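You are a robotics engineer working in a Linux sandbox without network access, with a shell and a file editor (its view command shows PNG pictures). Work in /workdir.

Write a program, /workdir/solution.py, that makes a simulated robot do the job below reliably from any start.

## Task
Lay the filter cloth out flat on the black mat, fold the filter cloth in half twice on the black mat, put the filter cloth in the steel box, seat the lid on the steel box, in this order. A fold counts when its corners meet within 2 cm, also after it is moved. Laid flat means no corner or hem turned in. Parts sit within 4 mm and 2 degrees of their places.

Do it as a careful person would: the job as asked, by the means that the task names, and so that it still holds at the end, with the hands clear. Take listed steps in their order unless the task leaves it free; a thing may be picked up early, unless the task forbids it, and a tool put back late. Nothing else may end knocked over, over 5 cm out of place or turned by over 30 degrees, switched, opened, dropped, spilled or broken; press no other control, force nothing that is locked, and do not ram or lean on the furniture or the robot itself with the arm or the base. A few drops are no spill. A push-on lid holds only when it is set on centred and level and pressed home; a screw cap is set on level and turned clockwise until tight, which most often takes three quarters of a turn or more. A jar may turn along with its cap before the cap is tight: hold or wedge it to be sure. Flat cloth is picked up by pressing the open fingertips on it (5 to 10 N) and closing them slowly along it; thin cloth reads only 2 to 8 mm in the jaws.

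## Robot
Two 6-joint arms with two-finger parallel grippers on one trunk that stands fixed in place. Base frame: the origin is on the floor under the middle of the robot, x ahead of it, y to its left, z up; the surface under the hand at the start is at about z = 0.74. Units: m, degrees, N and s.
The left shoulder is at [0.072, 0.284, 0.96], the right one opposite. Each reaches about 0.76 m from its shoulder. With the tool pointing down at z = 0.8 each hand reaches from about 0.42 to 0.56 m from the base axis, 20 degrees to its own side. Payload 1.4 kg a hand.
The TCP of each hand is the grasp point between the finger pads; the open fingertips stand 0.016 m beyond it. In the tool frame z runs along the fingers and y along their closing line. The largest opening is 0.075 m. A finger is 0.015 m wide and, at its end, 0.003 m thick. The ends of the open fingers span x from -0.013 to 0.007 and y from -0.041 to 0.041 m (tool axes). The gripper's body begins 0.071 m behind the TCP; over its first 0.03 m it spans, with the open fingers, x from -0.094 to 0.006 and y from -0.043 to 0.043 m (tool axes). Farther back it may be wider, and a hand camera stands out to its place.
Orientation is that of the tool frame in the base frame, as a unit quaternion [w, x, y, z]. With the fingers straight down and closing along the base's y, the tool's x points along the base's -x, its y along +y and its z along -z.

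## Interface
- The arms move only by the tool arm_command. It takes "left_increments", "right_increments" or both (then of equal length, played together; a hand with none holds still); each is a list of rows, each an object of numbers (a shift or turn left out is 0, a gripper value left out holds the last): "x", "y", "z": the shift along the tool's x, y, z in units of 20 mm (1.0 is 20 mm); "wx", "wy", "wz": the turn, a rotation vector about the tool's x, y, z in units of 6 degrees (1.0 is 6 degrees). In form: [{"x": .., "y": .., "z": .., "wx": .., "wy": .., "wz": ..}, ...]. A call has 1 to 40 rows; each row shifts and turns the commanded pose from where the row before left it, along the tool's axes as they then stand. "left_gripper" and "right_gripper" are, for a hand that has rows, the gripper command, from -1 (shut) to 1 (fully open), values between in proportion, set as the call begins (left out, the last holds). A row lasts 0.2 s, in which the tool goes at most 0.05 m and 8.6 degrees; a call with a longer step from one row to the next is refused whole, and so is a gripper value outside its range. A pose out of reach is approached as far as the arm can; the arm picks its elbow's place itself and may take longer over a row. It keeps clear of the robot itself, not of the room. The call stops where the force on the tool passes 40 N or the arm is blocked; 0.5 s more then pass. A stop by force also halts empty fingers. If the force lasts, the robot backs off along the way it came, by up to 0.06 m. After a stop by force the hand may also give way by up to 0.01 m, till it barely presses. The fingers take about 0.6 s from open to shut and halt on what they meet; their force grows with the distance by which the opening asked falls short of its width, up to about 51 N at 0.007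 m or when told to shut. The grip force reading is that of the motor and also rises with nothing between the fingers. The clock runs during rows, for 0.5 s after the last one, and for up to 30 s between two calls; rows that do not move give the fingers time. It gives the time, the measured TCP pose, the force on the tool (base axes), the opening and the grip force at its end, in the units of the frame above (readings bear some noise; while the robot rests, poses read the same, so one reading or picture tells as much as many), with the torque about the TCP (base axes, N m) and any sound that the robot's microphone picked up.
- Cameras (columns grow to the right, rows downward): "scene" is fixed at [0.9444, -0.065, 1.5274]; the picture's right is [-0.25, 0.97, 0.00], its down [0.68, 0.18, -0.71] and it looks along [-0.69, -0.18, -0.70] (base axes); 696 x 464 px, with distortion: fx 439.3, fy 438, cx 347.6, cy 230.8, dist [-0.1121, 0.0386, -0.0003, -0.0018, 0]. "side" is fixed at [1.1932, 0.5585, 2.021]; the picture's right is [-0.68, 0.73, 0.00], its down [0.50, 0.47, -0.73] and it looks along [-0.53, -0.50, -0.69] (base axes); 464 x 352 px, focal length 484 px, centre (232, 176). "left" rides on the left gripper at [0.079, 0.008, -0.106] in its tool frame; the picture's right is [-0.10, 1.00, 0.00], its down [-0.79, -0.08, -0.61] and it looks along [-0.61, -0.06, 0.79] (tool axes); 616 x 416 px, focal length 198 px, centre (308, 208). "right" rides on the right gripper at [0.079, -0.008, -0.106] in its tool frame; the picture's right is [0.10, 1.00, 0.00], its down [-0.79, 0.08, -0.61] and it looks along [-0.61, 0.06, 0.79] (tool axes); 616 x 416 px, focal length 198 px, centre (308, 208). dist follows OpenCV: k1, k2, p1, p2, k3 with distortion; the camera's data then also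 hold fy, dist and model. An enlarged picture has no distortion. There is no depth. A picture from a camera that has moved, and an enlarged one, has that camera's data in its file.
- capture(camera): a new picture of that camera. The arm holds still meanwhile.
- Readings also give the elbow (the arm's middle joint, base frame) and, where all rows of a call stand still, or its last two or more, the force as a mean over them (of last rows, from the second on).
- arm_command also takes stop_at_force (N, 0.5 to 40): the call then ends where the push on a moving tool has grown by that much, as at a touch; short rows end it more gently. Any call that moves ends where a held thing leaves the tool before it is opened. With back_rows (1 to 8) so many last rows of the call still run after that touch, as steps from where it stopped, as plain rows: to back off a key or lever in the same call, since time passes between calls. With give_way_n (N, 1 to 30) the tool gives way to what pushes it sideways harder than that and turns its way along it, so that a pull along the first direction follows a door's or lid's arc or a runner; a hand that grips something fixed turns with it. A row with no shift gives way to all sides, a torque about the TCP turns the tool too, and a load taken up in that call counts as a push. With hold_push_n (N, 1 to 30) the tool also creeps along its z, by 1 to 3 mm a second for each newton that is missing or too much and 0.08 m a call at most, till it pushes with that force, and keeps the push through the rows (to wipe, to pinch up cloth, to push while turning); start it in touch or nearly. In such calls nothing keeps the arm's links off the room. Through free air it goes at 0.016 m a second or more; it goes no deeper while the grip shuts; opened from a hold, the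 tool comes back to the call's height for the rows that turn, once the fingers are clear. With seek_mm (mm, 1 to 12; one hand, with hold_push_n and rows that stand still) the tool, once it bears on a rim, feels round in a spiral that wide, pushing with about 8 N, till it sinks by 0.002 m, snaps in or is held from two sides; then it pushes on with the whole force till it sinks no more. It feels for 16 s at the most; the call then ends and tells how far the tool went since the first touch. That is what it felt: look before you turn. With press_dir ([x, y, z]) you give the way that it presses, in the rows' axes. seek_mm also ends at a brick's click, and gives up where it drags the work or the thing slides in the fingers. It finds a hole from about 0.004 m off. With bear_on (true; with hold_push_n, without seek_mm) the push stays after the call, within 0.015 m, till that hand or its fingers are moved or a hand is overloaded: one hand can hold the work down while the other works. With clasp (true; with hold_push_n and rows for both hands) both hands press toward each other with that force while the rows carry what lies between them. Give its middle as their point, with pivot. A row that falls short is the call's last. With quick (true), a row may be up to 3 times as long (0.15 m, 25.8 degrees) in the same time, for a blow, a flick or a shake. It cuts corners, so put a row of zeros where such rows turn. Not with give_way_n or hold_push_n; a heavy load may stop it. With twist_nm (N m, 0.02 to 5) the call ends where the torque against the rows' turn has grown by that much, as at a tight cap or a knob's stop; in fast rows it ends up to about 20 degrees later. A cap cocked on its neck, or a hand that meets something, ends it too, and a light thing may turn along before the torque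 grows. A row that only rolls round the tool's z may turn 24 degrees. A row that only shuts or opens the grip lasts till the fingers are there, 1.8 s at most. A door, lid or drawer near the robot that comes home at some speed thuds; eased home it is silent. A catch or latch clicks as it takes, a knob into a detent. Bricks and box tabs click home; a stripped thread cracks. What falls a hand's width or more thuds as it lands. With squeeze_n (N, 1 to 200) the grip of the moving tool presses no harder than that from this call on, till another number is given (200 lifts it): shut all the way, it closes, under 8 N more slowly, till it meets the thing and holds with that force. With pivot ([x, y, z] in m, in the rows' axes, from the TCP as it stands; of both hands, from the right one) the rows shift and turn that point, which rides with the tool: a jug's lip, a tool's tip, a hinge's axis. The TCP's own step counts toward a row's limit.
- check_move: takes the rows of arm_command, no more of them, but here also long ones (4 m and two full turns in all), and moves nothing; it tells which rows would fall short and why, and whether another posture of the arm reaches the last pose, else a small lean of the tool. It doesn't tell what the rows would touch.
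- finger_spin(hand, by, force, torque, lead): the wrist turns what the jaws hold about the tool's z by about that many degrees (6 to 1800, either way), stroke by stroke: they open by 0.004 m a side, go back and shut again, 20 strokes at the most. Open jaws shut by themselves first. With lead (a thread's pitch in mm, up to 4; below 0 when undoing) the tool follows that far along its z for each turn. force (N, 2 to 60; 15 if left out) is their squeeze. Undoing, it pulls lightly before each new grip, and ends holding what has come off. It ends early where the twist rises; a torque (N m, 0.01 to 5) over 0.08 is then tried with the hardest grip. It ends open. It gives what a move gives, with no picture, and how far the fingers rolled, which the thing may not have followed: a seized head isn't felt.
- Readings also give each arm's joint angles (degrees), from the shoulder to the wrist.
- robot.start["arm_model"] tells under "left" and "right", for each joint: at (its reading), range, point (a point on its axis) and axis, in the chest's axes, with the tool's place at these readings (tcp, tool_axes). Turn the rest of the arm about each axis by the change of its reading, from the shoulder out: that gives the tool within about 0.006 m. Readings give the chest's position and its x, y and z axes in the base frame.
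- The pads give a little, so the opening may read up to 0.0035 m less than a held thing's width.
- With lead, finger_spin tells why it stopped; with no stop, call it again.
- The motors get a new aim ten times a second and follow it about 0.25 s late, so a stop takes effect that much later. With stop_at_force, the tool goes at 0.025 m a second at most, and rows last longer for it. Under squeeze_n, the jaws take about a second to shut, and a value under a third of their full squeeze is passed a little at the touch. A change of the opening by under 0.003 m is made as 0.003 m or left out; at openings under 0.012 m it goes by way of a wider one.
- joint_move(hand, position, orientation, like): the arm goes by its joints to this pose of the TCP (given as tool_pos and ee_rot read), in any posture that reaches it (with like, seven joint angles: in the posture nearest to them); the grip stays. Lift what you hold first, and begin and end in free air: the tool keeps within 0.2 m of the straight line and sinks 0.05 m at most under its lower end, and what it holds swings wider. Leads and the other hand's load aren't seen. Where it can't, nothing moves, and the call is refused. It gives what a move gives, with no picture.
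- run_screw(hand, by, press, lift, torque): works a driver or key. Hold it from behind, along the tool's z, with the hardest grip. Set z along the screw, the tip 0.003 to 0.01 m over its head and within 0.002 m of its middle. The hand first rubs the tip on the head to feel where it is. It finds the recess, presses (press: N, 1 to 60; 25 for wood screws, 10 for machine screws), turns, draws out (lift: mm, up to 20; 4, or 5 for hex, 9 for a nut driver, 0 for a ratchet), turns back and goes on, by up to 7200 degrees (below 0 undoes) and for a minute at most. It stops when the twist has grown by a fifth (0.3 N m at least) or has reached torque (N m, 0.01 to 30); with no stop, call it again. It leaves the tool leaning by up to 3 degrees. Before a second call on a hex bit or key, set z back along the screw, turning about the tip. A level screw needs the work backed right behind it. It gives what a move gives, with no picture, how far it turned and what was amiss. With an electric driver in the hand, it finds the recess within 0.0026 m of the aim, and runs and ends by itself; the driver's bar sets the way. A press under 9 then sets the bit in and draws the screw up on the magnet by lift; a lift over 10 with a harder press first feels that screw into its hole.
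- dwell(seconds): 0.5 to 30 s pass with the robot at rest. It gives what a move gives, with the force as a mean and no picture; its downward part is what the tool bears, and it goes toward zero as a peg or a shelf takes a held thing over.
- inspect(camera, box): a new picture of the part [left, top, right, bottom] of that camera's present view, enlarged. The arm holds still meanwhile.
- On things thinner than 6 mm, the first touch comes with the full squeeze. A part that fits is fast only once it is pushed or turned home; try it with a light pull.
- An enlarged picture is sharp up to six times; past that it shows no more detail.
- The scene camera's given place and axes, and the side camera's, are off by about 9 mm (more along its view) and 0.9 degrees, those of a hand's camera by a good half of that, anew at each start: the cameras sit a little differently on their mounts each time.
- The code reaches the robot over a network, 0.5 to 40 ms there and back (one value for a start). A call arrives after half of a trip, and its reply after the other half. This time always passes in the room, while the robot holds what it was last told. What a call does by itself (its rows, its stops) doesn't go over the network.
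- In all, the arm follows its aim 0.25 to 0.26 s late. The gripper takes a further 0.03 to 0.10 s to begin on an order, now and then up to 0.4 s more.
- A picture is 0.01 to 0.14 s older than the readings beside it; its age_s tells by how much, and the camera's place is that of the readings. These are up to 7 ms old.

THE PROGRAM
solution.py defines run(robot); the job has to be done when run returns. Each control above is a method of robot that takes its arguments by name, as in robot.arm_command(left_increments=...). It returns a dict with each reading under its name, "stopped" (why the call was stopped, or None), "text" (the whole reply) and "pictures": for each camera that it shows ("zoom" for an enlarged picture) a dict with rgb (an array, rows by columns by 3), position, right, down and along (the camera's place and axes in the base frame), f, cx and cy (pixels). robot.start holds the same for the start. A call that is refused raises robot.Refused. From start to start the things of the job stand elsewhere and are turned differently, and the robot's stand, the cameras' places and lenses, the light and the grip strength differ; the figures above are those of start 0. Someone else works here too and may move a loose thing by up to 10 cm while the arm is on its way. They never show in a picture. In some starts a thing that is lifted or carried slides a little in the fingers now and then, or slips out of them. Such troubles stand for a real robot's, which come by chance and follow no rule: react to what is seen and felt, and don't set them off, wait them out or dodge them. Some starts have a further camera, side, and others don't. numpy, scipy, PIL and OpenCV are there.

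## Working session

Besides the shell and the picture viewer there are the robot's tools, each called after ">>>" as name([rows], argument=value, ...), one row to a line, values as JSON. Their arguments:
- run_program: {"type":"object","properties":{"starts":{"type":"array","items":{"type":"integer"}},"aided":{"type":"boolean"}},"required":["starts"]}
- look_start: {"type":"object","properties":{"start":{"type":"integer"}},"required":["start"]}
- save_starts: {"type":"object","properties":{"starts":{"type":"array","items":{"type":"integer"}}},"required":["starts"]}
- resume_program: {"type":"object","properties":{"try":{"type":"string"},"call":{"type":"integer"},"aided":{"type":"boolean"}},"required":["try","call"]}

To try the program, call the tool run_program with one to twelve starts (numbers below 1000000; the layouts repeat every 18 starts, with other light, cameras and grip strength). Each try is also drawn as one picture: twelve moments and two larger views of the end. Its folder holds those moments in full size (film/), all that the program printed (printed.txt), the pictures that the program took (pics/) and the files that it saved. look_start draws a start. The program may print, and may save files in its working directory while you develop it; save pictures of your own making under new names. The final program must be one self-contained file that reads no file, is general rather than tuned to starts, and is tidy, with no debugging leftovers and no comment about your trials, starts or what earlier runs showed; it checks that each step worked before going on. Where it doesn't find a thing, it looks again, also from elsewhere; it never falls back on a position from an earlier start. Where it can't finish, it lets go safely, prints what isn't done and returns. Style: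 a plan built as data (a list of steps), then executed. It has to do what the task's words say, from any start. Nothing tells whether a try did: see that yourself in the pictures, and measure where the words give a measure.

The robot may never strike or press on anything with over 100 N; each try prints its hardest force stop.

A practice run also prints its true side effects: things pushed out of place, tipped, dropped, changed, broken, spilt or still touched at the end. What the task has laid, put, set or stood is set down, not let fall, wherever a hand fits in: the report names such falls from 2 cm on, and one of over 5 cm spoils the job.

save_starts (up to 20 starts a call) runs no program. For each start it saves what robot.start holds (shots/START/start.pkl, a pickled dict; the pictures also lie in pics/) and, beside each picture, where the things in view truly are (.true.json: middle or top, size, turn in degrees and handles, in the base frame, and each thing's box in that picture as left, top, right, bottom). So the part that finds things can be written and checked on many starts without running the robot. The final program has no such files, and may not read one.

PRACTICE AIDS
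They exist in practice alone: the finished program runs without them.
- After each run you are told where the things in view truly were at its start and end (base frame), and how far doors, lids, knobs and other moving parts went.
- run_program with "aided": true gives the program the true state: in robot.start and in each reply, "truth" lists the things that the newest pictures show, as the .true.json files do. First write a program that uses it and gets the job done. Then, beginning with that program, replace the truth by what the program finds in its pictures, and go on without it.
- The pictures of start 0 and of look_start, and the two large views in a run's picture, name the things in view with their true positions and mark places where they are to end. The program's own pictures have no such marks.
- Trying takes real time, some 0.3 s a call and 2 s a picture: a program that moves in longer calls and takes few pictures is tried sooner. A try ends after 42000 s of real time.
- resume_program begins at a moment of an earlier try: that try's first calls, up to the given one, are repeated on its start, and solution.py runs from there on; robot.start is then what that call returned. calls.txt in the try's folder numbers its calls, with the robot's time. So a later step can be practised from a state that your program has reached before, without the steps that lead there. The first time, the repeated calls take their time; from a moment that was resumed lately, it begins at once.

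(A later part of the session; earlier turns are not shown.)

```bash
cd /workdir; cat src/h_cloth_steps.py
```

```text
# ---------------------------------------------------------------- spreading

LAYING = ((0.3, 0.295, 85, -35), (0.2, 0.19, 70, -5), (0.11, 0.09, 45, 20), (0.05, 0.035, 20, 40), (0, 0.014, 0, 50))
STRAIGHTENING = ((0.008, 0.035, 20), (0.045, 0.075, 40), (0.09, 0.085, 40), (0.048, 0.072, 40), (0.016, 0.036, 40),
                 (0.007, 0.022, 40))
MOST_MENDS = 2
SHOVELLING = ((0.03, 0.04, -30), (0.03, 0.004, -30), (-0.03, 0.004, -30), (-0.04, 0.03, -30))


class Site:
    """Where the cloth is to lie: its middle, and the way that leads from its near hem to its far one."""

    def __init__(self, middle, ahead):
        self.middle, self.ahead, self.left = np.array(middle), direction(ahead), left_of(direction(ahead))

    def xy(self, ahead, left=0.0):
        return self.middle + ahead * self.ahead + left * self.left


def choose_site(rig):
    between = (rig.left.foot + rig.right.foot)[:2] / 2
    near, rightmost = (between[0] + 0.245, 0.012) if between[0] > -0.45 else (-0.205, 0.025)
    return Site((near + CLOTH_SIDE / 2, np.clip(between[1], rightmost, 0.03)), 0.0)


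class Hold:
    """A corner in the jaws, and how the hand must turn to lay the cloth ahead of it on the site."""

    def __init__(self, scoop, toward, site):
        self.scoop, self.hand, self.hem = scoop, scoop.hand, scoop.hem(toward)
        self.yaw = heading(toward) - self.hem + wrap(heading(-side_of(self.hand) * site.left) - heading(toward))
        self.flips = direction(heading(scoop.bisector) + self.yaw) @ site.ahead < 0

    def joints(self, tip, share, steep, bend, guess):
        """For the cloth turned so far to the site, falling away ahead so steeply and bent so at the fingertips."""
        over, bend = (np.pi - steep, -bend) if self.flips else (steep, bend)
        yaw = share * self.yaw
        return self.hand.reach(tip, self.scoop.carrying(self.hem, yaw, over, bend), guess,
                               np.r_[direction(self.hem + yaw), 0])

    def strain(self, site):
        """How far the wrist would fall short of keeping the hem untwisted."""
        lying = self.scoop.facing + self.yaw - self.flips * side_of(self.hand) * np.pi / 2
        hanging = lying + side_of(self.hand) * np.pi / 4
        rolls = [facing - self.hand.outward(site.xy(ahead, side_of(self.hand) * 0.14))
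                 for facing, ahead in ((hanging, 0.2), (lying, -0.15))]
        return sum((max(abs(roll) - rad(112), 0) / rad(60)) ** 2 for roll in rolls)


def best_pair(job, corners, limit):
    """The cheapest scoops of two corners, by the left hand and the right, that keep the arms apart."""
    def cost(hold):
        return hold.scoop.cost + min(hold.strain(job.site), 2.5) + 2 * (nearly_open and not hold.flips)

    nearly_open = job.cloth.area > 0.7 * CLOTH_SIDE ** 2
    choices = [[(cost(Hold(s, other.xy - corner.xy, job.site)), s) for s in scoop_options(hand, corner)]
               for hand, corner, other in zip(job.rig.hands, corners, corners[::-1])]
    pairs = sorted(((a + b, s, t) for a, s in choices[0] for b, t in choices[1]), key=lambda pair: pair[0])
    return next(((cost, [s, t]) for cost, s, t in pairs if cost < limit and gap_between(s.balls, t.balls) > 0.03),
                (np.inf, None))


def shunning(corner, shunned):
    return sum(cost for xy, cost in shunned if norm(corner.xy - xy) < 0.03)


def choose_hem(job):
    """Scoops for the two pointed places of the outline that most likely span a whole hem."""
    def corner_cost(corner):
        return min(corner.doubt, 12) / 4 + min(corner.blunt / 0.012, 1) + shunning(corner, job.shunned)

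    outline = job.cloth
    pairs = [(corner_cost(a) + corner_cost(b) + abs(norm(a.xy - b.xy) - CLOTH_SIDE + 0.01) / 0.04
              + min(outline.bulge(a.xy, b.xy) / 0.03, 2), a, b)
             for a, b in permutations(outline.corners, 2)
             if norm(a.xy - b.xy) > 0.18 and unit(a.xy - b.xy) @ job.site.left > -0.35]
    best = (np.inf, None)
    for cost, *corners in sorted(pairs, key=lambda pair: pair[0]):
        extra, scoops = best_pair(job, corners, 2 * (best[0] - cost)) if cost < best[0] else (0, None)
        if scoops:
            best = (cost + extra / 2, scoops)
    note('hem cost', float(best[0]))
    return best[1]


def choose_corner(rig, outline, shunned):
    """A scoop, by the left hand if it can, of the place of the outline that is most likely a corner."""
    options = [(min(corner.doubt, 30) / 3 + scoop.cost + 4 * (hand is rig.right) + 2 * shunning(corner, shunned), scoop)
               for corner in outline.corners for hand in rig.hands for scoop in scoop_options(hand, corner)[:1]]
    return [min(options, key=lambda option: option[0])[1]] if options else None


def trail_out(rig, site, hand):
    """Hang the cloth by one corner and trail it over the mat, which brings its other corners out."""
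    side = side_of(hand)
    start, end = site.xy(0.14, 0.02 - 0.17 * side), site.xy(-0.11, 0.03 + 0.16 * side)
    facing = hand.outward(site.middle)
    rise = [upright(hand, at((hand.tip[:2] + start) / 2, 0.28)), upright(hand, at(start, 0.46), facing)]
    fall = [upright(hand, at(start + share * (end - start), height), facing)
            for share, height in ((0.14, 0.39), (0.8, 0.09), (1, 0.012))]
    if rig.line({hand: rise}, speed=0.25) and rig.line({hand: fall}, speed=0.18):
        let_go(rig, [hand], 0.03)


def hang_and_lay(rig, site, scoops):
    """Lift the cloth by two places, draw it taut, and lay it out toward the robot; how the hands hold it."""
    left, right = rig.hands
    holds = [Hold(s, t.xy - s.xy, site) for s, t in (scoops, scoops[::-1])]
    middle, across = (left.tip + right.tip)[:2] / 2, (left.tip - right.tip)[:2]
    swing, span = wrap(heading(site.left) - heading(across)), norm(across)
    front = max(0.01 - CLOTH_SIDE / 2, 0.033 - MAT_HALF[0] - site.middle @ site.ahead)
    top = site.xy(front + 0.34)

    def lead(stops, **options):
        routes = {hand: [hand.q] for hand in rig.hands}
        for xy, width, height, share, steep, bend in stops:
            way = direction(heading(across) + share * swing)
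            for hold in holds:
                tip = at(xy + side_of(hold.hand) * width / 2 * way, height)
                routes[hold.hand].append(hold.joints(tip, share, steep(hold), bend(hold), routes[hold.hand][-1]))
        if not rig.line({hand: route[1:] for hand, route in routes.items()}, **options):
            raise Failed('a corner was lost on the way')

    def rising(share):
        return (lambda hold: np.pi / 2 * (2 - share if hold.flips else share),
                lambda hold: (1 - share) * np.pi / 2 * (-1 if hold.flips else 1) - share * rad(45))

    def fixed(steep, bend):
        return lambda hold: rad(steep), lambda hold: rad(bend)

    lead([(middle + share ** 2 * (top - middle), max(0.96 * span, share * 0.2), 0.02 + 0.32 * share ** 0.7, share,
           *rising(share ** 0.6)) for share in (0.1, 0.25, 0.5, 0.75, 1)], speed=0.22)
    for _ in range(8):
        span = norm(left.tip - right.tip)
        lead([(top, span + 0.03, 0.34, 1, *rising(1))], speed=0.05)
        if norm(left.tip - right.tip) < span + 0.018:
            break
    span = norm(left.tip - right.tip)
    note('taut', float(span), 'flips', [h.flips for h in holds], [round(np.degrees(h.yaw)) for h in holds])
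    aside = np.array([max(-0.13 - site.xy(front)[0], 0.02), 0.035]) * (span > CLOTH_SIDE + 0.035)
    lead([(site.xy(front + ahead) + aside * (1 - ahead / 0.3), span + 0.008, height, 1, *fixed(steep, bend))
          for ahead, height, steep, bend in LAYING], speed=0.16)
    stage('laid', scoops)
    return holds


def flaw(outline, site):
    """How far the outline is from the whole square lying on the mat; under 1, no hem is turned in."""
    if outline.area < 0.8 * CLOTH_SIDE ** 2:
        return np.inf
    quad = outline.quad(site.ahead)
    sides = [(a.xy, b.xy, 0.028 + 1.3 * max(a.blunt, b.blunt)) for a, b in zip(quad, quad[1:] + quad[:1])]
    note('quad', 'sides', np.array([norm(a - b) for a, b, _ in sides]), 'bulge', np.array([outline.bulge(*side) for side in sides]), 'blunt', np.array([c.blunt for c in quad]), 'angle', [round(np.degrees(c.angle)) for c in quad])
    return max([(1 - outline.area / CLOTH_SIDE ** 2) / 0.04]
               + [max(c.blunt / 0.042, (np.abs(c.xy) - MAT_HALF).max() / 0.02) for c in quad]
               + [max((CLOTH_SIDE - norm(a - b)) / 0.016, outline.bulge(a, b, skip) / 0.012) for a, b, skip in sides])


def missing_tip(job, corner):
    """How much of the corner's tip is missing, judged by how wide it ends in enlarged pictures."""
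    rig, spot, missing = job.rig, [at(corner.xy + 0.025 * corner.inward)], []
    for view in [rig.zoom(view, spot, 0.065) for view in job.views if view.camera in HANDS] + rig.fixed_views(spot, 0.065):
        points = cloth_outline([view]).points - corner.xy
        points = points[norm(points, axis=1) < 0.035]
        if len(points) > 30:
            depth, aside = points @ corner.inward, points @ left_of(corner.inward)
            missing.append(np.mean([np.ptp(aside[depth < depth.min() + cut]) / 2 - cut for cut in (0.002, 0.004, 0.006)]))
    stage_tip(job, corner, missing)
    return np.median(missing) if missing and corner.blunt < 0.016 else corner.blunt


def mends(job, corner):
    return sum(norm(corner.xy - xy) < 0.06 for xy in job.mended)


def turned_tips(job):
    """The corners of the open cloth whose tips stand up or are turned in, the near ones first."""
    if job.tips is None:
        quad = job.cloth.quad(job.site.ahead)
        missing = [missing_tip(job, corner) for corner in quad]
        short = [max(part, corner.blunt - 0.005) for corner, part in zip(quad, missing)]
        slack = 0.0007 * job.tries[flatten_tips]
        job.tips = [quad[k] for k in (0, 3, 1, 2)
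                    if missing[k] > 0.0072 + slack or k in (0, 3) and not mends(job, quad[k]) and short[k] > 0.0052 + slack]
    return job.tips


def lies_open(job):
    return flaw(job.cloth, job.site) < min(0.8 + 0.05 * job.tries[spread_cloth], 1.3)


def lies_flat(job):
    return lies_open(job) and not turned_tips(job)


def lay_by(job, scoops):
    """Take the cloth by these two places and lay it out; whether it could be taken."""
    rig, site = job.rig, job.site
    if not take(rig, scoops, 0.035):
        return False
    doubled = [hold for hold in hang_and_lay(rig, site, scoops) if hold.hand.width > DOUBLED]
    job.mended, job.shovelled = MOST_MENDS * [hold.hand.tip[:2] for hold in doubled if not hold.flips], False
    job.shunned = [(hand.tip[:2], 1.0) for hand in rig.hands]
    let_go(rig, rig.hands)
    return True


def spread_cloth(job):
    """One round of spreading: lay the cloth out by a hem or, where none shows, trail it out by a corner."""
    rig, site, outline = job.rig, job.site, job.cloth
    if not len(outline.points):
        raise Failed('the cloth is not in view')
    heap = outline.area < 0.035 and np.ptp(outline.points, axis=0).max() < 0.27 or outline.middle[1] > 0.2
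    stuck = job.lays >= 3 and outline.area < 0.9 * CLOTH_SIDE ** 2
    scoops = not heap and not stuck and choose_hem(job) or choose_corner(rig, outline, job.shunned)
    if not scoops or job.misses >= 3:
        hand, job.shunned, job.lays, job.misses = pinch_anywhere(rig, outline), [], 0, 0
        return hand and trail_out(rig, site, hand)
    if len(scoops) == 2 and lay_by(job, scoops):
        job.lays, job.misses = job.lays + 1, 0
    elif len(scoops) == 1 and take(rig, scoops, 0.035):
        trail_out(rig, site, scoops[0].hand)
        job.shunned, job.lays, job.misses = [], 0, 0
    else:
        job.shunned, job.misses = job.shunned + [(scoop.xy, 3.0) for scoop in scoops], job.misses + 1


def straighten_tip(job, corner):
    """Scoop up a tip that is turned up and in, let the cloth's weight bend it back, and lay it down again."""
    rig = job.rig
    options = [scoop for hand in rig.hands for scoop in scoop_options(hand, corner, kind=TipScoop)]
    scoop = min(options, key=lambda scoop: scoop.cost, default=None)
    job.mended.append(corner.xy)
    if not scoop or not take(rig, [scoop], 0.025):
        raise Failed('the tip cannot be taken')
    doubled = scoop.hand.width > DOUBLED
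    rig.line({scoop.hand: scoop.lifting(STRAIGHTENING)}, speed=0.12)
    stage('mended', [scoop])
    let_go(rig, [scoop.hand])
    if doubled and not job.shovelled:
        job.shovelled = True
        stage_snap('before shovel', scoop.hand)
        rig.line({scoop.hand: scoop.lifting(SHOVELLING)}, speed=0.07, openings={scoop.hand: 0.0})


def turn_over(job):
    """Lay the open cloth out anew by its far corners."""
    scoops = best_pair(job, job.cloth.quad(job.site.ahead)[1:3], np.inf)[1] or choose_hem(job)
    if not scoops or not lay_by(job, scoops):
        raise Failed('the cloth cannot be turned over')


def flatten_tips(job):
    """Straighten a near tip; one that is far or tucked under is got at by turning the cloth over."""
    for corner in turned_tips(job):
        near = (corner.xy - job.cloth.middle) @ job.site.ahead < 0
        if near and mends(job, corner) < MOST_MENDS:
            return straighten_tip(job, corner)
    return turn_over(job)


# ---------------------------------------------------------------- folding

End = namedtuple('End', 'xy inward')
HANG_HEIGHT = 0.178
SAGGING = np.array([1, 1.06])
TRAILING = ((0.235, 0.168, -5, 45), (0.195, 0.147, -5, 40), (0.14, 0.125, -5, 40), (0.08, 0.08, -5, 45),
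            (0.025, 0.03, 0, 48), (0, 0.012, 0, 50))


def line_ends(job, along):
    """The two ends of the printed line that halves the cloth and runs about that way, the one behind first."""
    along, middle = job.cloth.squared(along), cv2.minAreaRect(np.float32(job.cloth.points))[0]
    half = np.ptp(job.cloth.points @ along) / 2
    places = [printed_line(job.views, middle - half * way, way, (0.02, 0.06), LAYER, 0.025) for way in (along, -along)]
    if any(xy is None for xy in places):
        raise Failed('the line to fold on does not show')
    along = unit(places[1] - places[0])
    return [End(job.cloth.crossing(xy, along), way) for xy, way in zip(places, (along, -along))]


def line_pinch(hand, end, ahead, tilt):
    """A pinch of this end of the line, the fingers pointing ahead by this tilt at least; or None."""
    options = scoop_options(hand, end, 1, (tilt,), (0,), LinePinch)
    return next((pinch for pinch in options if direction(pinch.facing) @ ahead > 0), None)


def lead_line(rig, grips, way, stops, speed):
    """Lead the pinches through stops that give each its place, its height and how far it points against the way."""
    routes = {grip.hand: [grip.hand.q] for grip in grips}
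    for stop in stops:
        for grip, (xy, height, trailing) in zip(grips, stop):
            axes = tipped(way, rad(trailing)) @ about_z(wrap(heading(way) - heading(grip.inward), np.pi)) @ grip.axes
            routes[grip.hand].append(grip.hand.reach(at(xy, height), axes, routes[grip.hand][-1], np.r_[left_of(way), 0]))
    went = rig.line({hand: route[1:] for hand, route in routes.items()}, speed)
    if not went and len(stops) > 1 or min(hand.width for hand in routes) < HOLDING:
        raise Failed('the cloth was lost on the way')


def folding_place(job):
    """Where the middle of the cloth is to lie once folded: ahead between the arms, and clear of the box."""
    site, between = job.site, (job.rig.left.foot + job.rig.right.foot)[:2] / 2
    clear = np.clip(0.333 - (between - job.box.middle) @ site.left, 0, 0.05)
    return site.xy(-0.003, (between - site.middle) @ site.left + clear)


def line_grips(job):
    """The side that the cloth can be laid down toward, the right one if may be, and the near and the far pinch."""
    rig, ahead = job.rig, job.site.ahead
    near_end, far_end = line_ends(job, ahead)
    for hand in (rig.right, rig.left):
        grips = [line_pinch(rig.other(hand), near_end, ahead, 6), line_pinch(hand, far_end, ahead, 36)]
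        if all(grips):
            return side_of(hand), grips
    raise Failed('the line is out of reach')


def limp_side(job, side):
    """Whether the near corner on this side lies on the limp diagonal, whose tips are the easier to get under."""
    return side * sum(twill(view, job.cloth, job.site.ahead) for view in job.views if view.camera not in HANDS) <= 0


def lies_ready(job):
    """Whether the cloth lies flat, and so that the first fold can bring a limp corner lowest."""
    if not lies_flat(job):
        return False
    with suppress(Failed):
        return job.tries[turn_over] >= 2 or limp_side(job, line_grips(job)[0])
    return True


def draw_even(rig, hand, place):
    """Draw the top layer toward the fold here, as it comes to lie too far out where the fingers stood upright."""
    for stroke in scoop_options(hand, place, 2, (0,), (0,), Stroke)[:1]:
        rig.travel({hand: stroke.pose(0.04)})
        stage_stroke(stroke)
        touch_down(rig, [stroke])
        stroke.draw(rig, 0.006)


def fold_once(job):
    """Lift the cloth by its middle line, so that both halves hang from it, and lay them down on one side."""
    rig, ahead, (side, (near, far)) = job.rig, job.site.ahead, line_grips(job)
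    grips, way, job.hem_side, job.setbacks = [near, far], side * job.site.left, -side, 0
    note('  limp', limp_side(job, 1), stage_limpness(job) > 0, 'hem', job.hem_side, 'plans', 1)
    if not take(rig, [far], 0.015):
        raise Failed('the line cannot be taken')
    lead_line(rig, [far], way, [[(far.pinch, 0.02, 40)]], 0.1)
    if not take(rig, [near], 0.015):
        raise Failed('the line cannot be taken')
    start = np.array([near.pinch, far.pinch])
    end = folding_place(job) + CLOTH_SIDE / 4 * way
    halves = np.outer([-0.5, 0.5], ahead)
    top = end - TRAILING[0][0] * way + norm(start[1] - start[0]) * halves
    lead_line(rig, grips, way, [zip(start + share * (top - start), rise * HANG_HEIGHT * SAGGING, (-12, 42))
                                for share, rise in ((0.05, 0.4), (0.25, 0.8), (0.5, 1), (0.9, 1))], 0.16)
    lead_line(rig, grips, way, [zip(top + 0.02 * halves, TRAILING[0][1] * SAGGING, TRAILING[0][2:])], 0.05)
    span = (far.hand.tip - near.hand.tip)[:2] @ ahead + 0.004
    note('  span', np.array([norm(start[1] - start[0]), span]))
    stage('hanging', grips, 0.17)
    lead_line(rig, grips, way, [zip(end - back * way + span * halves, height * SAGGING, trailing)
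                                for back, height, *trailing in TRAILING[1:]], 0.12)
    stage('laid', grips, 0.17)
    spot = near.hand.tip[:2] + 0.02 * ahead - 0.045 * way
    let_go(rig, rig.hands)
    draw_even(rig, near.hand, End(spot, way))


FOLD_INSETS = {True: np.array([0.012, 0.021]), False: np.array([0.018, 0.0175])}
FOLD_ARC = ((0.03, 0.09), (0.11, 0.22), (0.3, 0.35), (0.5, 0.39), (0.68, 0.33), (0.83, 0.2), (0.95, 0.06), (1, 0))


def fold_route(scoop, other, end, arc=FOLD_ARC):
    """Joint angles that carry a scooped corner over to this place, and how badly the arm manages that."""
    hand, hem = scoop.hand, scoop.hem(other.xy - scoop.xy)
    along = direction(hem)
    start = scoop.pinch - 0.004 * scoop.inward
    route, strain = [scoop.q], 0.0
    for share, rise in arc:
        tip = at(start + share * (end - start), 0.015 + rise * norm(end - start))
        over = np.pi - 2 * np.arctan2(rise, share)
        relief = turn([0, scoop.tilt * (0.35 * np.sin(over) + 0.3 * over / np.pi), 0])
        axes = scoop.carrying(hem, 0, over, np.pi / 2 - over * 135 / 180) @ relief
        route.append(hand.reach(tip, axes, route[-1], np.r_[along, 0]))
        place, actual = hand.pose(route[-1])
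        strain = max(strain, norm(place - tip) / 0.002 + norm((axes.T - actual.T) @ np.r_[along, 0]) / 0.3)
    return route[1:], strain + norm(turn_vector(axes.T @ actual)) / rad(30)


def plan_fold(rig, corners, goals):
    """The cost and the scoops, by the left hand and the right, that best carry the corners onto the goals."""
    choices = []
    for hand, corner, other, goal in zip(rig.hands, corners, corners[::-1], goals):
        choices.append([])
        for scoop in scoop_options(hand, corner, 2, (0, 24), (0,)):
            route, strain = fold_route(scoop, other, goal, FOLD_ARC[1::2])
            stops = np.array([scoop.pose(HOVER), scoop.q] + route)
            between = interp1d(range(len(stops)), stops, axis=0)(np.linspace(0, len(stops) - 1, 2 * len(stops) - 1))
            choices[-1].append((scoop.cost + strain, scoop, [hand.balls(q) for q in between]))
    plans = [(a + b + max(0.03 - min(map(gap_between, left_balls, right_balls)), 0) / 0.005, [s, t])
             for a, s, left_balls in choices[0] for b, t, right_balls in choices[1]]
    return min(plans, key=lambda plan: plan[0], default=(np.inf, None))


def fold_again(job):
    """Scoop up the two far corners and carry them over onto the near ones."""
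    rig = job.rig
    near_left, far_left, far_right, near_right = job.cloth.quad(job.site.ahead)
    ahead = job.cloth.squared(job.site.ahead)
    goals = [corner.xy + FOLD_INSETS[side == job.hem_side] @ [ahead, -side * left_of(ahead)]
             for corner, side in ((near_left, 1), (near_right, -1))]
    cost, scoops = plan_fold(rig, (far_left, far_right), goals)
    note('fold plan', float(cost), *goals)
    if not scoops:
        raise Failed('the corners are out of reach')
    loose = scoops[job.hem_side < 0]
    loose.thinnest = DOUBLED
    if not take(rig, scoops, 0.02):
        raise Failed('the corners cannot be taken')
    routes = {s.hand: fold_route(s, t, goal)[0] for s, t, goal in zip(scoops, scoops[::-1], goals)}
    lifted = rig.line({hand: route[:2] for hand, route in routes.items()}, speed=0.12)
    if not lifted or left_behind(rig, loose, 0.13):
        lay_back(rig, scoops)
        raise Spoilt('a layer was left behind')
    if not rig.line({hand: route[2:] for hand, route in routes.items()}, speed=0.12):
        raise Spoilt('a corner was lost on the way')
    rig.settle(rig.hands)
    stage_fold('end', scoops)
    let_go(rig, rig.hands)


def has_shape(outline, short, long):
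    """Whether the outline fills a rectangle with these sides; a flap that is off makes it wider or leaves it gaps."""
    if not len(outline.points):
        return False
    sides = sorted(cv2.minAreaRect(np.float32(outline.points))[1])
    note('shape', np.array(sides), 'fill', outline.area / (short * long))
    return sides[0] < short + 0.012 and sides[1] < 1.04 * long + 0.009 and outline.area > 0.84 * short * long


def folded_once(job):
    return job.setbacks < 3 and has_shape(job.cloth, CLOTH_SIDE / 2, CLOTH_SIDE)


def folded_twice(job):
    return job.setbacks < 3 and has_shape(job.cloth, CLOTH_SIDE / 2, CLOTH_SIDE / 2)
```

```bash
cd /workdir; cat dev/src_039/i_box.py; cat src/y_job.py src/z_run.py
```

```text
# ---------------------------------------------------------------- into the box

BOX_LIFTING = ((0.008, 0.03, 5), (0.03, 0.06, 10))
BOX_HANGING = ((0.1, 0.14, 30), (0.16, 0.235, 40), (0.16, 0.27, 20))
BOX_TRAILING = ((0.165, 0.27, 20), (0.15, 0.2, 20), (0.07, 0.135, 25), (0.02, 0.07, 36), (0, 0.025, 36))


def box_cloth(job):
    """Scoop up the four loose corners together, hang the cloth by them, and trail it along the box's diagonal."""
    rig, box, hand = job.rig, job.box, job.rig.right
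    corner = job.cloth.quad(job.site.ahead)[0 if job.hem_side > 0 else 3]
    options = [scoop for scoop in scoop_options(hand, corner, 4, (0,), (0,)) if direction(scoop.facing) @ job.site.ahead > 0]
    if not options:
        raise Failed('the folded cloth is out of reach')
    scoop = options[0]
    if not take(rig, [scoop], 0.02):
        raise Failed('the folded cloth cannot be taken')
    if not rig.line({hand: scoop.lifting(BOX_LIFTING)}, speed=0.1) or left_behind(rig, scoop, 0.19):
        lay_back(rig, [scoop])
        raise Spoilt('a layer was left behind')
    yaw = wrap(box.yaw + np.pi / 4 - heading(scoop.bisector), np.pi / 2)
    way = -direction(heading(scoop.bisector) + yaw)
    route = scoop.lifting(BOX_HANGING)
    for back, height, lean in BOX_TRAILING:
        route.append(hand.reach(at(box.middle + (0.073 - back) * way, height),
                                tipped(way, rad(lean)) @ about_z(yaw) @ scoop.axes, route[-1], np.r_[left_of(way), 0]))
    for part in (slice(0, 4), slice(4, None)):
        if not rig.line({hand: route[part]}, speed=0.14) or hand.width < HOLDING:
            raise Spoilt('the cloth was lost on the way')
        stage_fold(part.start, [scoop])
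    let_go(rig, [hand], 0.022)


def boxed(job):
    """Whether the cloth shows in the box's opening, and nowhere outside it."""
    grid = Grid(job.box.middle - 0.2, job.box.middle + 0.2, 0.002)
    beyond = job.box.outside(grid.xy)
    shown = [grid.draw(view, cloth_pixels(view) & ~view.hidden, MAT_Z + BOX_RIM) > 0.5 for view in job.views]
    inside, outside = ([(cloth & part).sum() * grid.step ** 2 for cloth in shown] for part in (beyond < 0, beyond > 0.005))
    note('boxed', np.array(inside) * 10, np.array(outside) * 10)
    return max(inside) > 0.008 and min(sorted(outside)[-2:]) < 0.0004


# ---------------------------------------------------------------- the job

TIME_LIMIT = 1800
HEAP_FOCUS, MAT_FOCUS, STEEL_FOCUS = np.array([-0.06, 0.2]), np.array([-0.02, 0.04]), np.array([0.05, -0.3])
VANTAGES = np.array([[0.0, -0.12], [0.05, -0.3], [0.2, -0.2], [-0.1, -0.35]])


class Job:
    """The robot, and the things as they were last seen."""

    def __init__(self, rig):
        self.rig, self.site, self.tries = rig, choose_site(rig), Counter()
        self.cloth = self.tips = self.box = self.lid = self.carried = None
        self.views, self.shunned, self.mended = [], [], []
        self.lays = self.misses = self.setbacks = self.hem_side = 0
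        self.shovelled = False

    def track(self, views):
        """Follow the lid and the box in these views, search for them where they have moved, and keep clear of them."""
        lid, box = self.lid, self.box
        self.lid = lid = lid and lid.half and fit_lid(views, lid) or find_lid(views, box) or lid
        if lid and lid.height < BOX_RIM:
            self.box = box = box and fit_box(hide(views, lid), box) or find_box(views, lid) or box
        if lid and box:
            self.rig.obstacles.update(box=Square(box.middle, box.yaw, BOX_HALF + 0.0015, BOX_RIM),
                                      lid=Square(lid.middle, lid.yaw, LID_HALF, lid.height),
                                      knob=Square(lid.middle, 0.0, KNOB_RADIUS, lid.height + KNOB_TOP))
            stage_things(self)

    def look(self, focus):
        """Stand back, and see the things with all cameras, closely round the focus."""
        rig = self.rig
        rig.travel({hand: watch_pose(hand, focus) for hand in rig.hands})
        hands = [view for view in map(rig.look, HANDS) if view.registered]
        steel = rig.fixed_views([at(STEEL_FOCUS)], 0.28)
        self.views = hands + (steel if focus is STEEL_FOCUS else rig.fixed_views([at(focus)], 0.25))
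        self.cloth, self.tips = cloth_outline(self.views), None
        stage(f'area {self.cloth.area:.4f}')
        self.track(steel + hands)


def steel_found(job):
    return job.box is not None and job.lid is not None


def find_steel(job):
    """Look closely for the box and the lid, each time from elsewhere."""
    rig, place = job.rig, VANTAGES[job.tries[find_steel] % len(VANTAGES)]
    rig.travel({hand: watch_pose(hand, place) for hand in rig.hands})
    job.track(rig.close_views(rig.hands, [at(STEEL_FOCUS)], 0.28))


Step = namedtuple('Step', 'name act check focus tries needs_last')
PLAN = (
    Step('find the box and the lid', find_steel, steel_found, HEAP_FOCUS, 5, False),
    Step('make room for the cloth', park_lid, lid_aside, HEAP_FOCUS, 6, False),
    Step('spread the cloth out', spread_cloth, lies_open, MAT_FOCUS, 40, False),
    Step('lay its corners flat', flatten_tips, lies_flat, MAT_FOCUS, 24, True),
    Step('turn the cloth the right way', turn_over, lies_ready, MAT_FOCUS, 2, True),
    Step('fold the cloth in half', fold_once, folded_once, MAT_FOCUS, 10, True),
    Step('fold the cloth in half again', fold_again, folded_twice, MAT_FOCUS, 12, True),
    Step('put the cloth in the box', box_cloth, boxed, STEEL_FOCUS, 10, True),
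    Step('seat the lid on the box', seat_lid, seated, STEEL_FOCUS, 8, False),
)


def free_hands(job):
    """Set down whatever the hands still hold."""
    rig, carried, job.carried = job.rig, job.carried, None
    for _ in range(3):
        if carried and carried.hand.opening == 0 and carried.held():
            with suppress(Failed):
                carried.set_down(rig, parking_place(job))
    if carried and carried.hand.opening == 0:
        leave_knob(rig)
    put_down(rig)


def execute(job, plan):
    """Try each step until its check holds, going back where earlier work has come undone; the steps left."""
    done = 0
    while done < len(plan):
        step = plan[done]
        if step.check(job):
            done += 1
        elif step.needs_last and not plan[done - 1].check(job):
            done -= 1
        elif job.tries[step.act] >= step.tries or job.rig.time > TIME_LIMIT:
            break
        else:
            job.tries[step.act] += 1
            note('####', step.name, job.tries[step.act])
            focus = step.focus
            try:
                step.act(job)
            except (Failed, job.rig.robot.Refused) as trouble:
                print(f'{step.name}: {trouble}')
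                job.setbacks += 3 if isinstance(trouble, Spoilt) else 1
                focus = MAT_FOCUS if step.needs_last else focus
            free_hands(job)
            job.look(focus)
    return plan[done:]


def run(robot):
    left = PLAN
    try:
        rig = Rig(robot, start_survey(robot))
        learn_arms(rig)
        left = execute(Job(rig), PLAN)
    except (Failed, robot.Refused) as trouble:
        print(trouble)
    print('Not done: ' + '; '.join(step.name for step in left) if left else 'Done.')
```

```bash
cd /workdir; cat dev/x24.py; echo ------; cat dev/x25.py; echo -----; cat dev/harness.py; echo ----; cat dev/an102.py; echo
```

```text
def stage_left(s,off):
    n=SPY[0].n; C=corners_now(); t=s.hand.tip-[0,0,MAT_Z]; k=np.argsort(norm(C-t,axis=1))[:s.layers]
    missed=bool((C[k][:,2]<.025).any()); note('   LEFT',f'pic{n} share {off:.2f} missed {missed} tool',(C[k]-t)@s.hand.pose()[1],'z',C[k][:,2])
def stage_tip(job,corner,missing):
    n=SPY[0].n; C=corners_now(); k=norm(C[:,:2]-corner.xy,axis=1).argmin(); d=(C[k,:2]-corner.xy)@corner.inward
    note('   TIP',n-3,4,corner.xy,corner.inward,'own',int(k),f'in {d*1e3:.1f} z {C[k,2]*1e3:.1f} blunt {corner.blunt*1e3:.1f}',np.array(missing))
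    LAST['C']=C
LAST={}
def stage_limpness(job):
    C=LAST['C']; return .001 if (-C[:,0]+C[:,1]).argmax()%2 else -.001
def stage_drag():
    d=(.008,.014)[int(SPY[0].t*1000)%2]; note('   DRAG',d); return d
def stage_snap(tag,hand):
    snap(SPY[0].rig,tag.replace(' ','_'),hand.tip*[1,1,0]+[0,0,MAT_Z],.2)
def stage_stroke(s):
    SPY[0].rig.glance(s.hand); C=corners_now(); note('  snap prestroke',f'pic{SPY[0].n}',C,'at',s.xy,f'tilt {np.degrees(s.tilt):.0f}')
def experiment(spy,rig,resumed):
    global TIME_LIMIT
    TIME_LIMIT=850; learn_arms(rig)
    note('LEFT UNDONE',[s.name for s in execute(Job(rig),PLAN)])
------
def stage_left(s,off):
    n=SPY[0].n; C=corners_now(); t=s.hand.tip-[0,0,MAT_Z]; k=np.argsort(norm(C-t,axis=1))[:s.layers]
    missed=bool((C[k][:,2]<.025).any()); note('   LEFT',f'pic{n} share {off:.2f} missed {missed} tool',(C[k]-t)@s.hand.pose()[1],'z',C[k][:,2])
def stage_tip(job,corner,missing):
    n=SPY[0].n; C=corners_now(); k=norm(C[:,:2]-corner.xy,axis=1).argmin(); d=(C[k,:2]-corner.xy)@corner.inward
    note('   TIP',n-3,4,corner.xy,corner.inward,'own',int(k),f'in {d*1e3:.1f} z {C[k,2]*1e3:.1f} blunt {corner.blunt*1e3:.1f}',np.array(missing))
    LAST['C']=C
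LAST={}
def stage_limpness(job):
    C=LAST['C']; return .001 if (-C[:,0]+C[:,1]).argmax()%2 else -.001
def stage_drag():
    d=(.008,.014)[int(SPY[0].t*1000)%2]; note('   DRAG',d); return d
def stage_snap(tag,hand):
    snap(SPY[0].rig,tag.replace(' ','_'),hand.tip*[1,1,0]+[0,0,MAT_Z],.2)
def stage_stroke(s):
    SPY[0].rig.glance(s.hand); C=corners_now(); note('  snap prestroke',f'pic{SPY[0].n}',C,'at',s.xy,f'tilt {np.degrees(s.tilt):.0f}')

def stage_fold(tag,scoops):
    rig=SPY[0].rig; p=np.mean([s.hand.tip for s in scoops],0)
    if len(scoops)==2: return snap(rig,tag,p*[1,1,0]+[0,0,MAT_Z+.03],.2,[s.hand for s in scoops])
    s=scoops[0]; c=p*[1,1,0]+[0,0,max(p[2]-.09,MAT_Z+.02)]
    if tag=='laid': c=at(JOB[0].box.middle,.02)
    if tag=='taken': c[:2]+=.06*s.bisector
    snap(rig,tag,c,.17,[s.hand])
JOB=[]
def first_trial(job):
    rig=job.rig; scoop=lift_packet(job); rough=heading(-job.site.ahead-job.hem_side*job.site.left)
    way=direction(rough+wrap(job.box.yaw+np.pi/4-rough,np.pi/2))
    trail_packet(rig,scoop,job.box.middle,way,BOX_TRAILING); stage_fold('laid',[scoop])
    trail_packet(rig,scoop,job.box.middle,way,((.06,.08,30),(0,.17,25),(-.04,.27,20)))
    trail_packet(rig,scoop,np.array([max(job.site.middle[0]-.11,-.11),.03]),direction(rad(-45)),((-.14,.27,20),(-.13,.18,25),(-.04,.11,30),(.04,.05,30),(.085,.02,25)))
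    stage_fold('onmat',[scoop]); let_go(rig,[scoop.hand],.03)
def experiment(spy,rig,resumed):
    global TIME_LIMIT,BOX_TRAILING
    TIME_LIMIT=520; learn_arms(rig); job=Job(rig); JOB.append(job)
    left=execute(job,PLAN[:7])
    if left and job.hem_side and folded_once(job): TIME_LIMIT=570; left=execute(job,PLAN[5:7])
    if left: return note('LEFT UNDONE',[s.name for s in left])
    attempt(job,'put first',first_trial,MAT_FOCUS); note('folded',folded_twice(job))
    BOX_TRAILING=((-.13,.27,20),(-.13,.23,22),(-.08,.175,30),(-.01,.1,40),(.04,.058,42),(.073,.025,36))
    if has_shape(job.cloth,.175,.175): attempt(job,'put second',box_cloth,STEEL_FOCUS)
    else: return note('LEFT UNDONE shape')
    note('boxed',boxed(job)); TIME_LIMIT=min(rig.time+50,640)
    note('LEFT UNDONE',[s.name for s in execute(job,PLAN[8:])])
-----


# ================= dev harness
import pickle, time, base64, zlib, builtins
np.set_printoptions(precision=3, suppress=True, linewidth=200)
def pack(sv):
    d = dict(sv.__dict__); d['fixed'] = {k: {**v, 'rgb': v['rgb'].shape} for k, v in d['fixed'].items()}
    return pickle.dumps(d)
def unpack(b):
    sv = Survey.__new__(Survey); sv.__dict__.update(pickle.loads(b))
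    sv.fixed = {k: {**v, 'rgb': np.zeros(v['rgb'], np.uint8)} for k, v in sv.fixed.items()}
    return sv
class Spy:
    def __init__(s, robot, n=0):
        s.robot, s.start, s.Refused, s.n, s.log, s.rig, s.extra, s.truth, s.t = robot, robot.start, robot.Refused, n, [], None, None, robot.start.get('truth'), 0
        s.states = {}
    def __getattr__(s, name):
        f = getattr(s.robot, name)
        def g(**k):
            if s.rig is not None:
                s.states[s.n] = dict(survey=pack(s.rig.survey), hands=[dict(aim=s.aims[i], goal=h.goal, load=s.loads[i], opening=h.opening) for i, h in enumerate(s.rig.hands)])
            r = f(**k); s.n += 1; s.t = r.get('time_s', s.t)
            if s.rig is not None: s.aims = [h.aim.copy() for h in s.rig.hands]; s.loads = [h.load.copy() for h in s.rig.hands]
            if r.get('truth'): s.truth = r['truth']
            s.log.append(dict(n=s.n, name=name, args=k, reply=dict(r), x=None if s.rig is None else s.rig.survey.x.copy(), aims=getattr(s, 'aims', None)))
            if name == 'arm_command':
                odd = [l for l in r['text'].split('\n') if not l.startswith(('left_', 'right_', 'chest', 'time_s', 'truth', 'stops so far')) and 'joints allow' not in l]
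                if odd: note('!!', ' '.join(odd)[:130])
            return r
        return g
    def attach(s, rig):
        s.rig = rig; s.aims = [h.aim.copy() for h in rig.hands]; s.loads = [h.load.copy() for h in rig.hands]
    def thing(s, name):
        return next((t for t in s.truth if t['name'] == name), None)
    def save(s):
        if s.rig is not None:
            s.states[s.n] = dict(survey=pack(s.rig.survey), hands=[dict(aim=h.aim, goal=h.goal, load=h.load, opening=h.opening) for h in s.rig.hands])
        for e in s.log:
            for p in e['reply'].get('pictures', {}).values():
                if not isinstance(p['rgb'], bytes): p['rgb'] = cv2.imencode('.jpg', p['rgb'][:, :, ::-1], [cv2.IMWRITE_JPEG_QUALITY, 91, cv2.IMWRITE_JPEG_SAMPLING_FACTOR, cv2.IMWRITE_JPEG_SAMPLING_FACTOR_444])[1].tobytes()
        class P(pickle.Pickler):
            def reducer_override(p, o):
                t = o if isinstance(o, type) else type(o)
                return (str, (repr(o),)) if '<locals>' in t.__qualname__ else NotImplemented
        with open('log.pkl', 'wb') as f: P(f).dump(dict(log=s.log, states=s.states, start=s.start, extra=dict(mat=s.mat, more=s.extra)))
def dev_rig(robot):
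    if RESUME is None:
        spy = Spy(robot); survey = start_survey(spy); rig = Rig(spy, survey); spy.attach(rig)
        spy.mat = spy.thing('black mat') if spy.truth else None
        return spy, rig, False
    R = pickle.loads(zlib.decompress(base64.b64decode(RESUME)))
    def off(r): return abs(r[2]['time_s'] - robot.start.get('time_s', r[2]['time_s'])) + norm(np.subtract(r[2]['right_tool_pos'], robot.start.get('right_tool_pos', r[2]['right_tool_pos'])))
    n, st, start = min(R, key=off)
    spy = Spy(robot, n); survey = unpack(st['survey'])
    spy.start = {**start, **{k: v for k, v in robot.start.items()}, 'truth': start['truth']}; spy.mat = start.get('mat'); spy.truth = start['truth']
    rig = Rig(spy, survey)
    for h, d in zip(rig.hands, st['hands']): h.__dict__.update(d)
    spy.attach(rig)
    return spy, rig, True
def to_mat(spy, p):
    m = spy.mat; p = np.array(p, float)
    return (p - [m['top'][0], m['top'][1], 0]) @ about_z(rad(m['yaw'] + 90))
SPY = []
def note(*a):
    with open('notes.txt', 'a') as f: builtins.print(f'[{SPY[0].n} {SPY[0].t:.0f}s]' if SPY else '', *[(x * 1e3).round().astype(int).tolist() if isinstance(x, np.ndarray) else f'{x:.3f}' if isinstance(x, float) else x for x in a], file=f)
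def say(spy, *a): note(*a)
def stage(tag, scoops=None, margin=None):
    spy = SPY[0]; rig = spy.rig; n0 = spy.n
    if scoops:
        if margin: rig.fixed_views([s.hand.tip for s in scoops], margin)
        elif spy.truth: [spy.inspect(camera=s.hand.name,box=[238,140,378,234]) for s in scoops]
    T = next((t for e in spy.log[::-1][:(spy.n - n0 if scoops else 7)] for t in e['reply'].get('truth') or [] if t['name'] == 'filter cloth'), None)
    if T is None: return note('==', tag, *[f'w{s.hand.width * 1e4:.0f}' for s in scoops or []])
    C = to_mat(spy, T['own_corners'])
    if not scoops: return note('==', tag, 'open', T['lies_open'], 'top', T['top_z'], C - [0, 0, MAT_Z], 'D', np.sort([norm(C[i] - C[j]) for i in range(4) for j in range(i)]))
    if margin:
        a, b = [s.hand.tip for s in scoops]; u = unit(np.r_[(a - b)[:2], 0]); F = np.array([np.cross(u, UP), u, UP]).T; m = (a + b) / 2
        L = (C - [m[0], m[1], MAT_Z]) @ F
        return note('  ', tag, 'tips z', np.array([a[2], b[2]]) - MAT_Z, 'span', norm(a - b), 'w', [round(s.hand.width * 1e4) for s in scoops], 'corners(fwd,left,z)', L[np.lexsort((L[:, 0], L[:, 1] < 0))], 'D', np.sort([norm(C[i] - C[j]) for i in range(4) for j in range(i)]))
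    out = []
    for s in scoops:
        t, A = s.hand.pose(); k = np.argsort(norm(C - t, axis=1))[:s.layers]
        out += [f'{s.hand.name[0]} w{s.hand.width * 1e4:.0f} z{(t[2] - MAT_Z) * 1e3:.0f} pinch {(s.pinch - s.xy) @ s.inward * 1e3:.0f} tool', (C[k] - t) @ A]
    note('  ', tag, *out)
def run(robot):
    spy, rig, resumed = dev_rig(robot); SPY[:] = [spy]
    try: experiment(spy, rig, resumed)
    except Exception:
        import traceback; note(traceback.format_exc())
    spy.save()
----
# packet history: spread of the four tips at each snap
import sys,re,numpy as np
for run in sys.argv[1:]:
    tag=''; order=None; F=None
    print('##',run)
    for l in open(f'/workdir/runs/{run}/notes.txt'):
        if '####' in l: tag=l.split('#### ')[1].strip(); continue
        m=re.search(r' limp .* hem (-?1)',l)
        if m:
            side=int(m[1]); near=F[:,0]<F[:,0].mean(); bottom=(F[:,1]-F[:,1].mean())*side<0
            order=[int(np.flatnonzero((near==a)&(bottom==b))[0]) for a,b in((1,1),(1,0),(0,0),(0,1))]
        if tag.startswith('put') and 'swept' in l: print('   ',l.strip())
        m=re.search(r'(== area|snap \w+).*?(\[\[.*?\]\])',l)
        if not m: continue
        kind,C,n=m[1],np.array(eval(m[2]),float),l.split(']')[0][1:]
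        if order and (tag.startswith('fold the cloth in half again') and kind[0]=='=' or tag.startswith('put')):
            P=C[order]; Q=P-P.mean(0); pic=re.search(r'pic(\d+)',l)
            a=45 if kind=='snap laid' or tag.startswith('put second') and kind[0]=='=' else 135
            u=np.array([np.cos(np.radians(a)),np.sin(np.radians(a)),0]); v=np.cross([0,0,1],u)
            D=max(np.linalg.norm(a-b) for a in P for b in P); Dxy=max(np.linalg.norm((a-b)[:2]) for a in P for b in P)
            print(f'  {n:9} {tag[:10]:10} {kind:12}',pic[0] if pic else '      ','out',(Q@u).round().astype(int),'lat',(Q@v).round().astype(int),'z',P[:,2].astype(int),f'D {D:.0f} xy {Dxy:.0f}',re.search(r' w \[.*',l)[0] if pic else '')
        if kind[0]=='=': F=C
```

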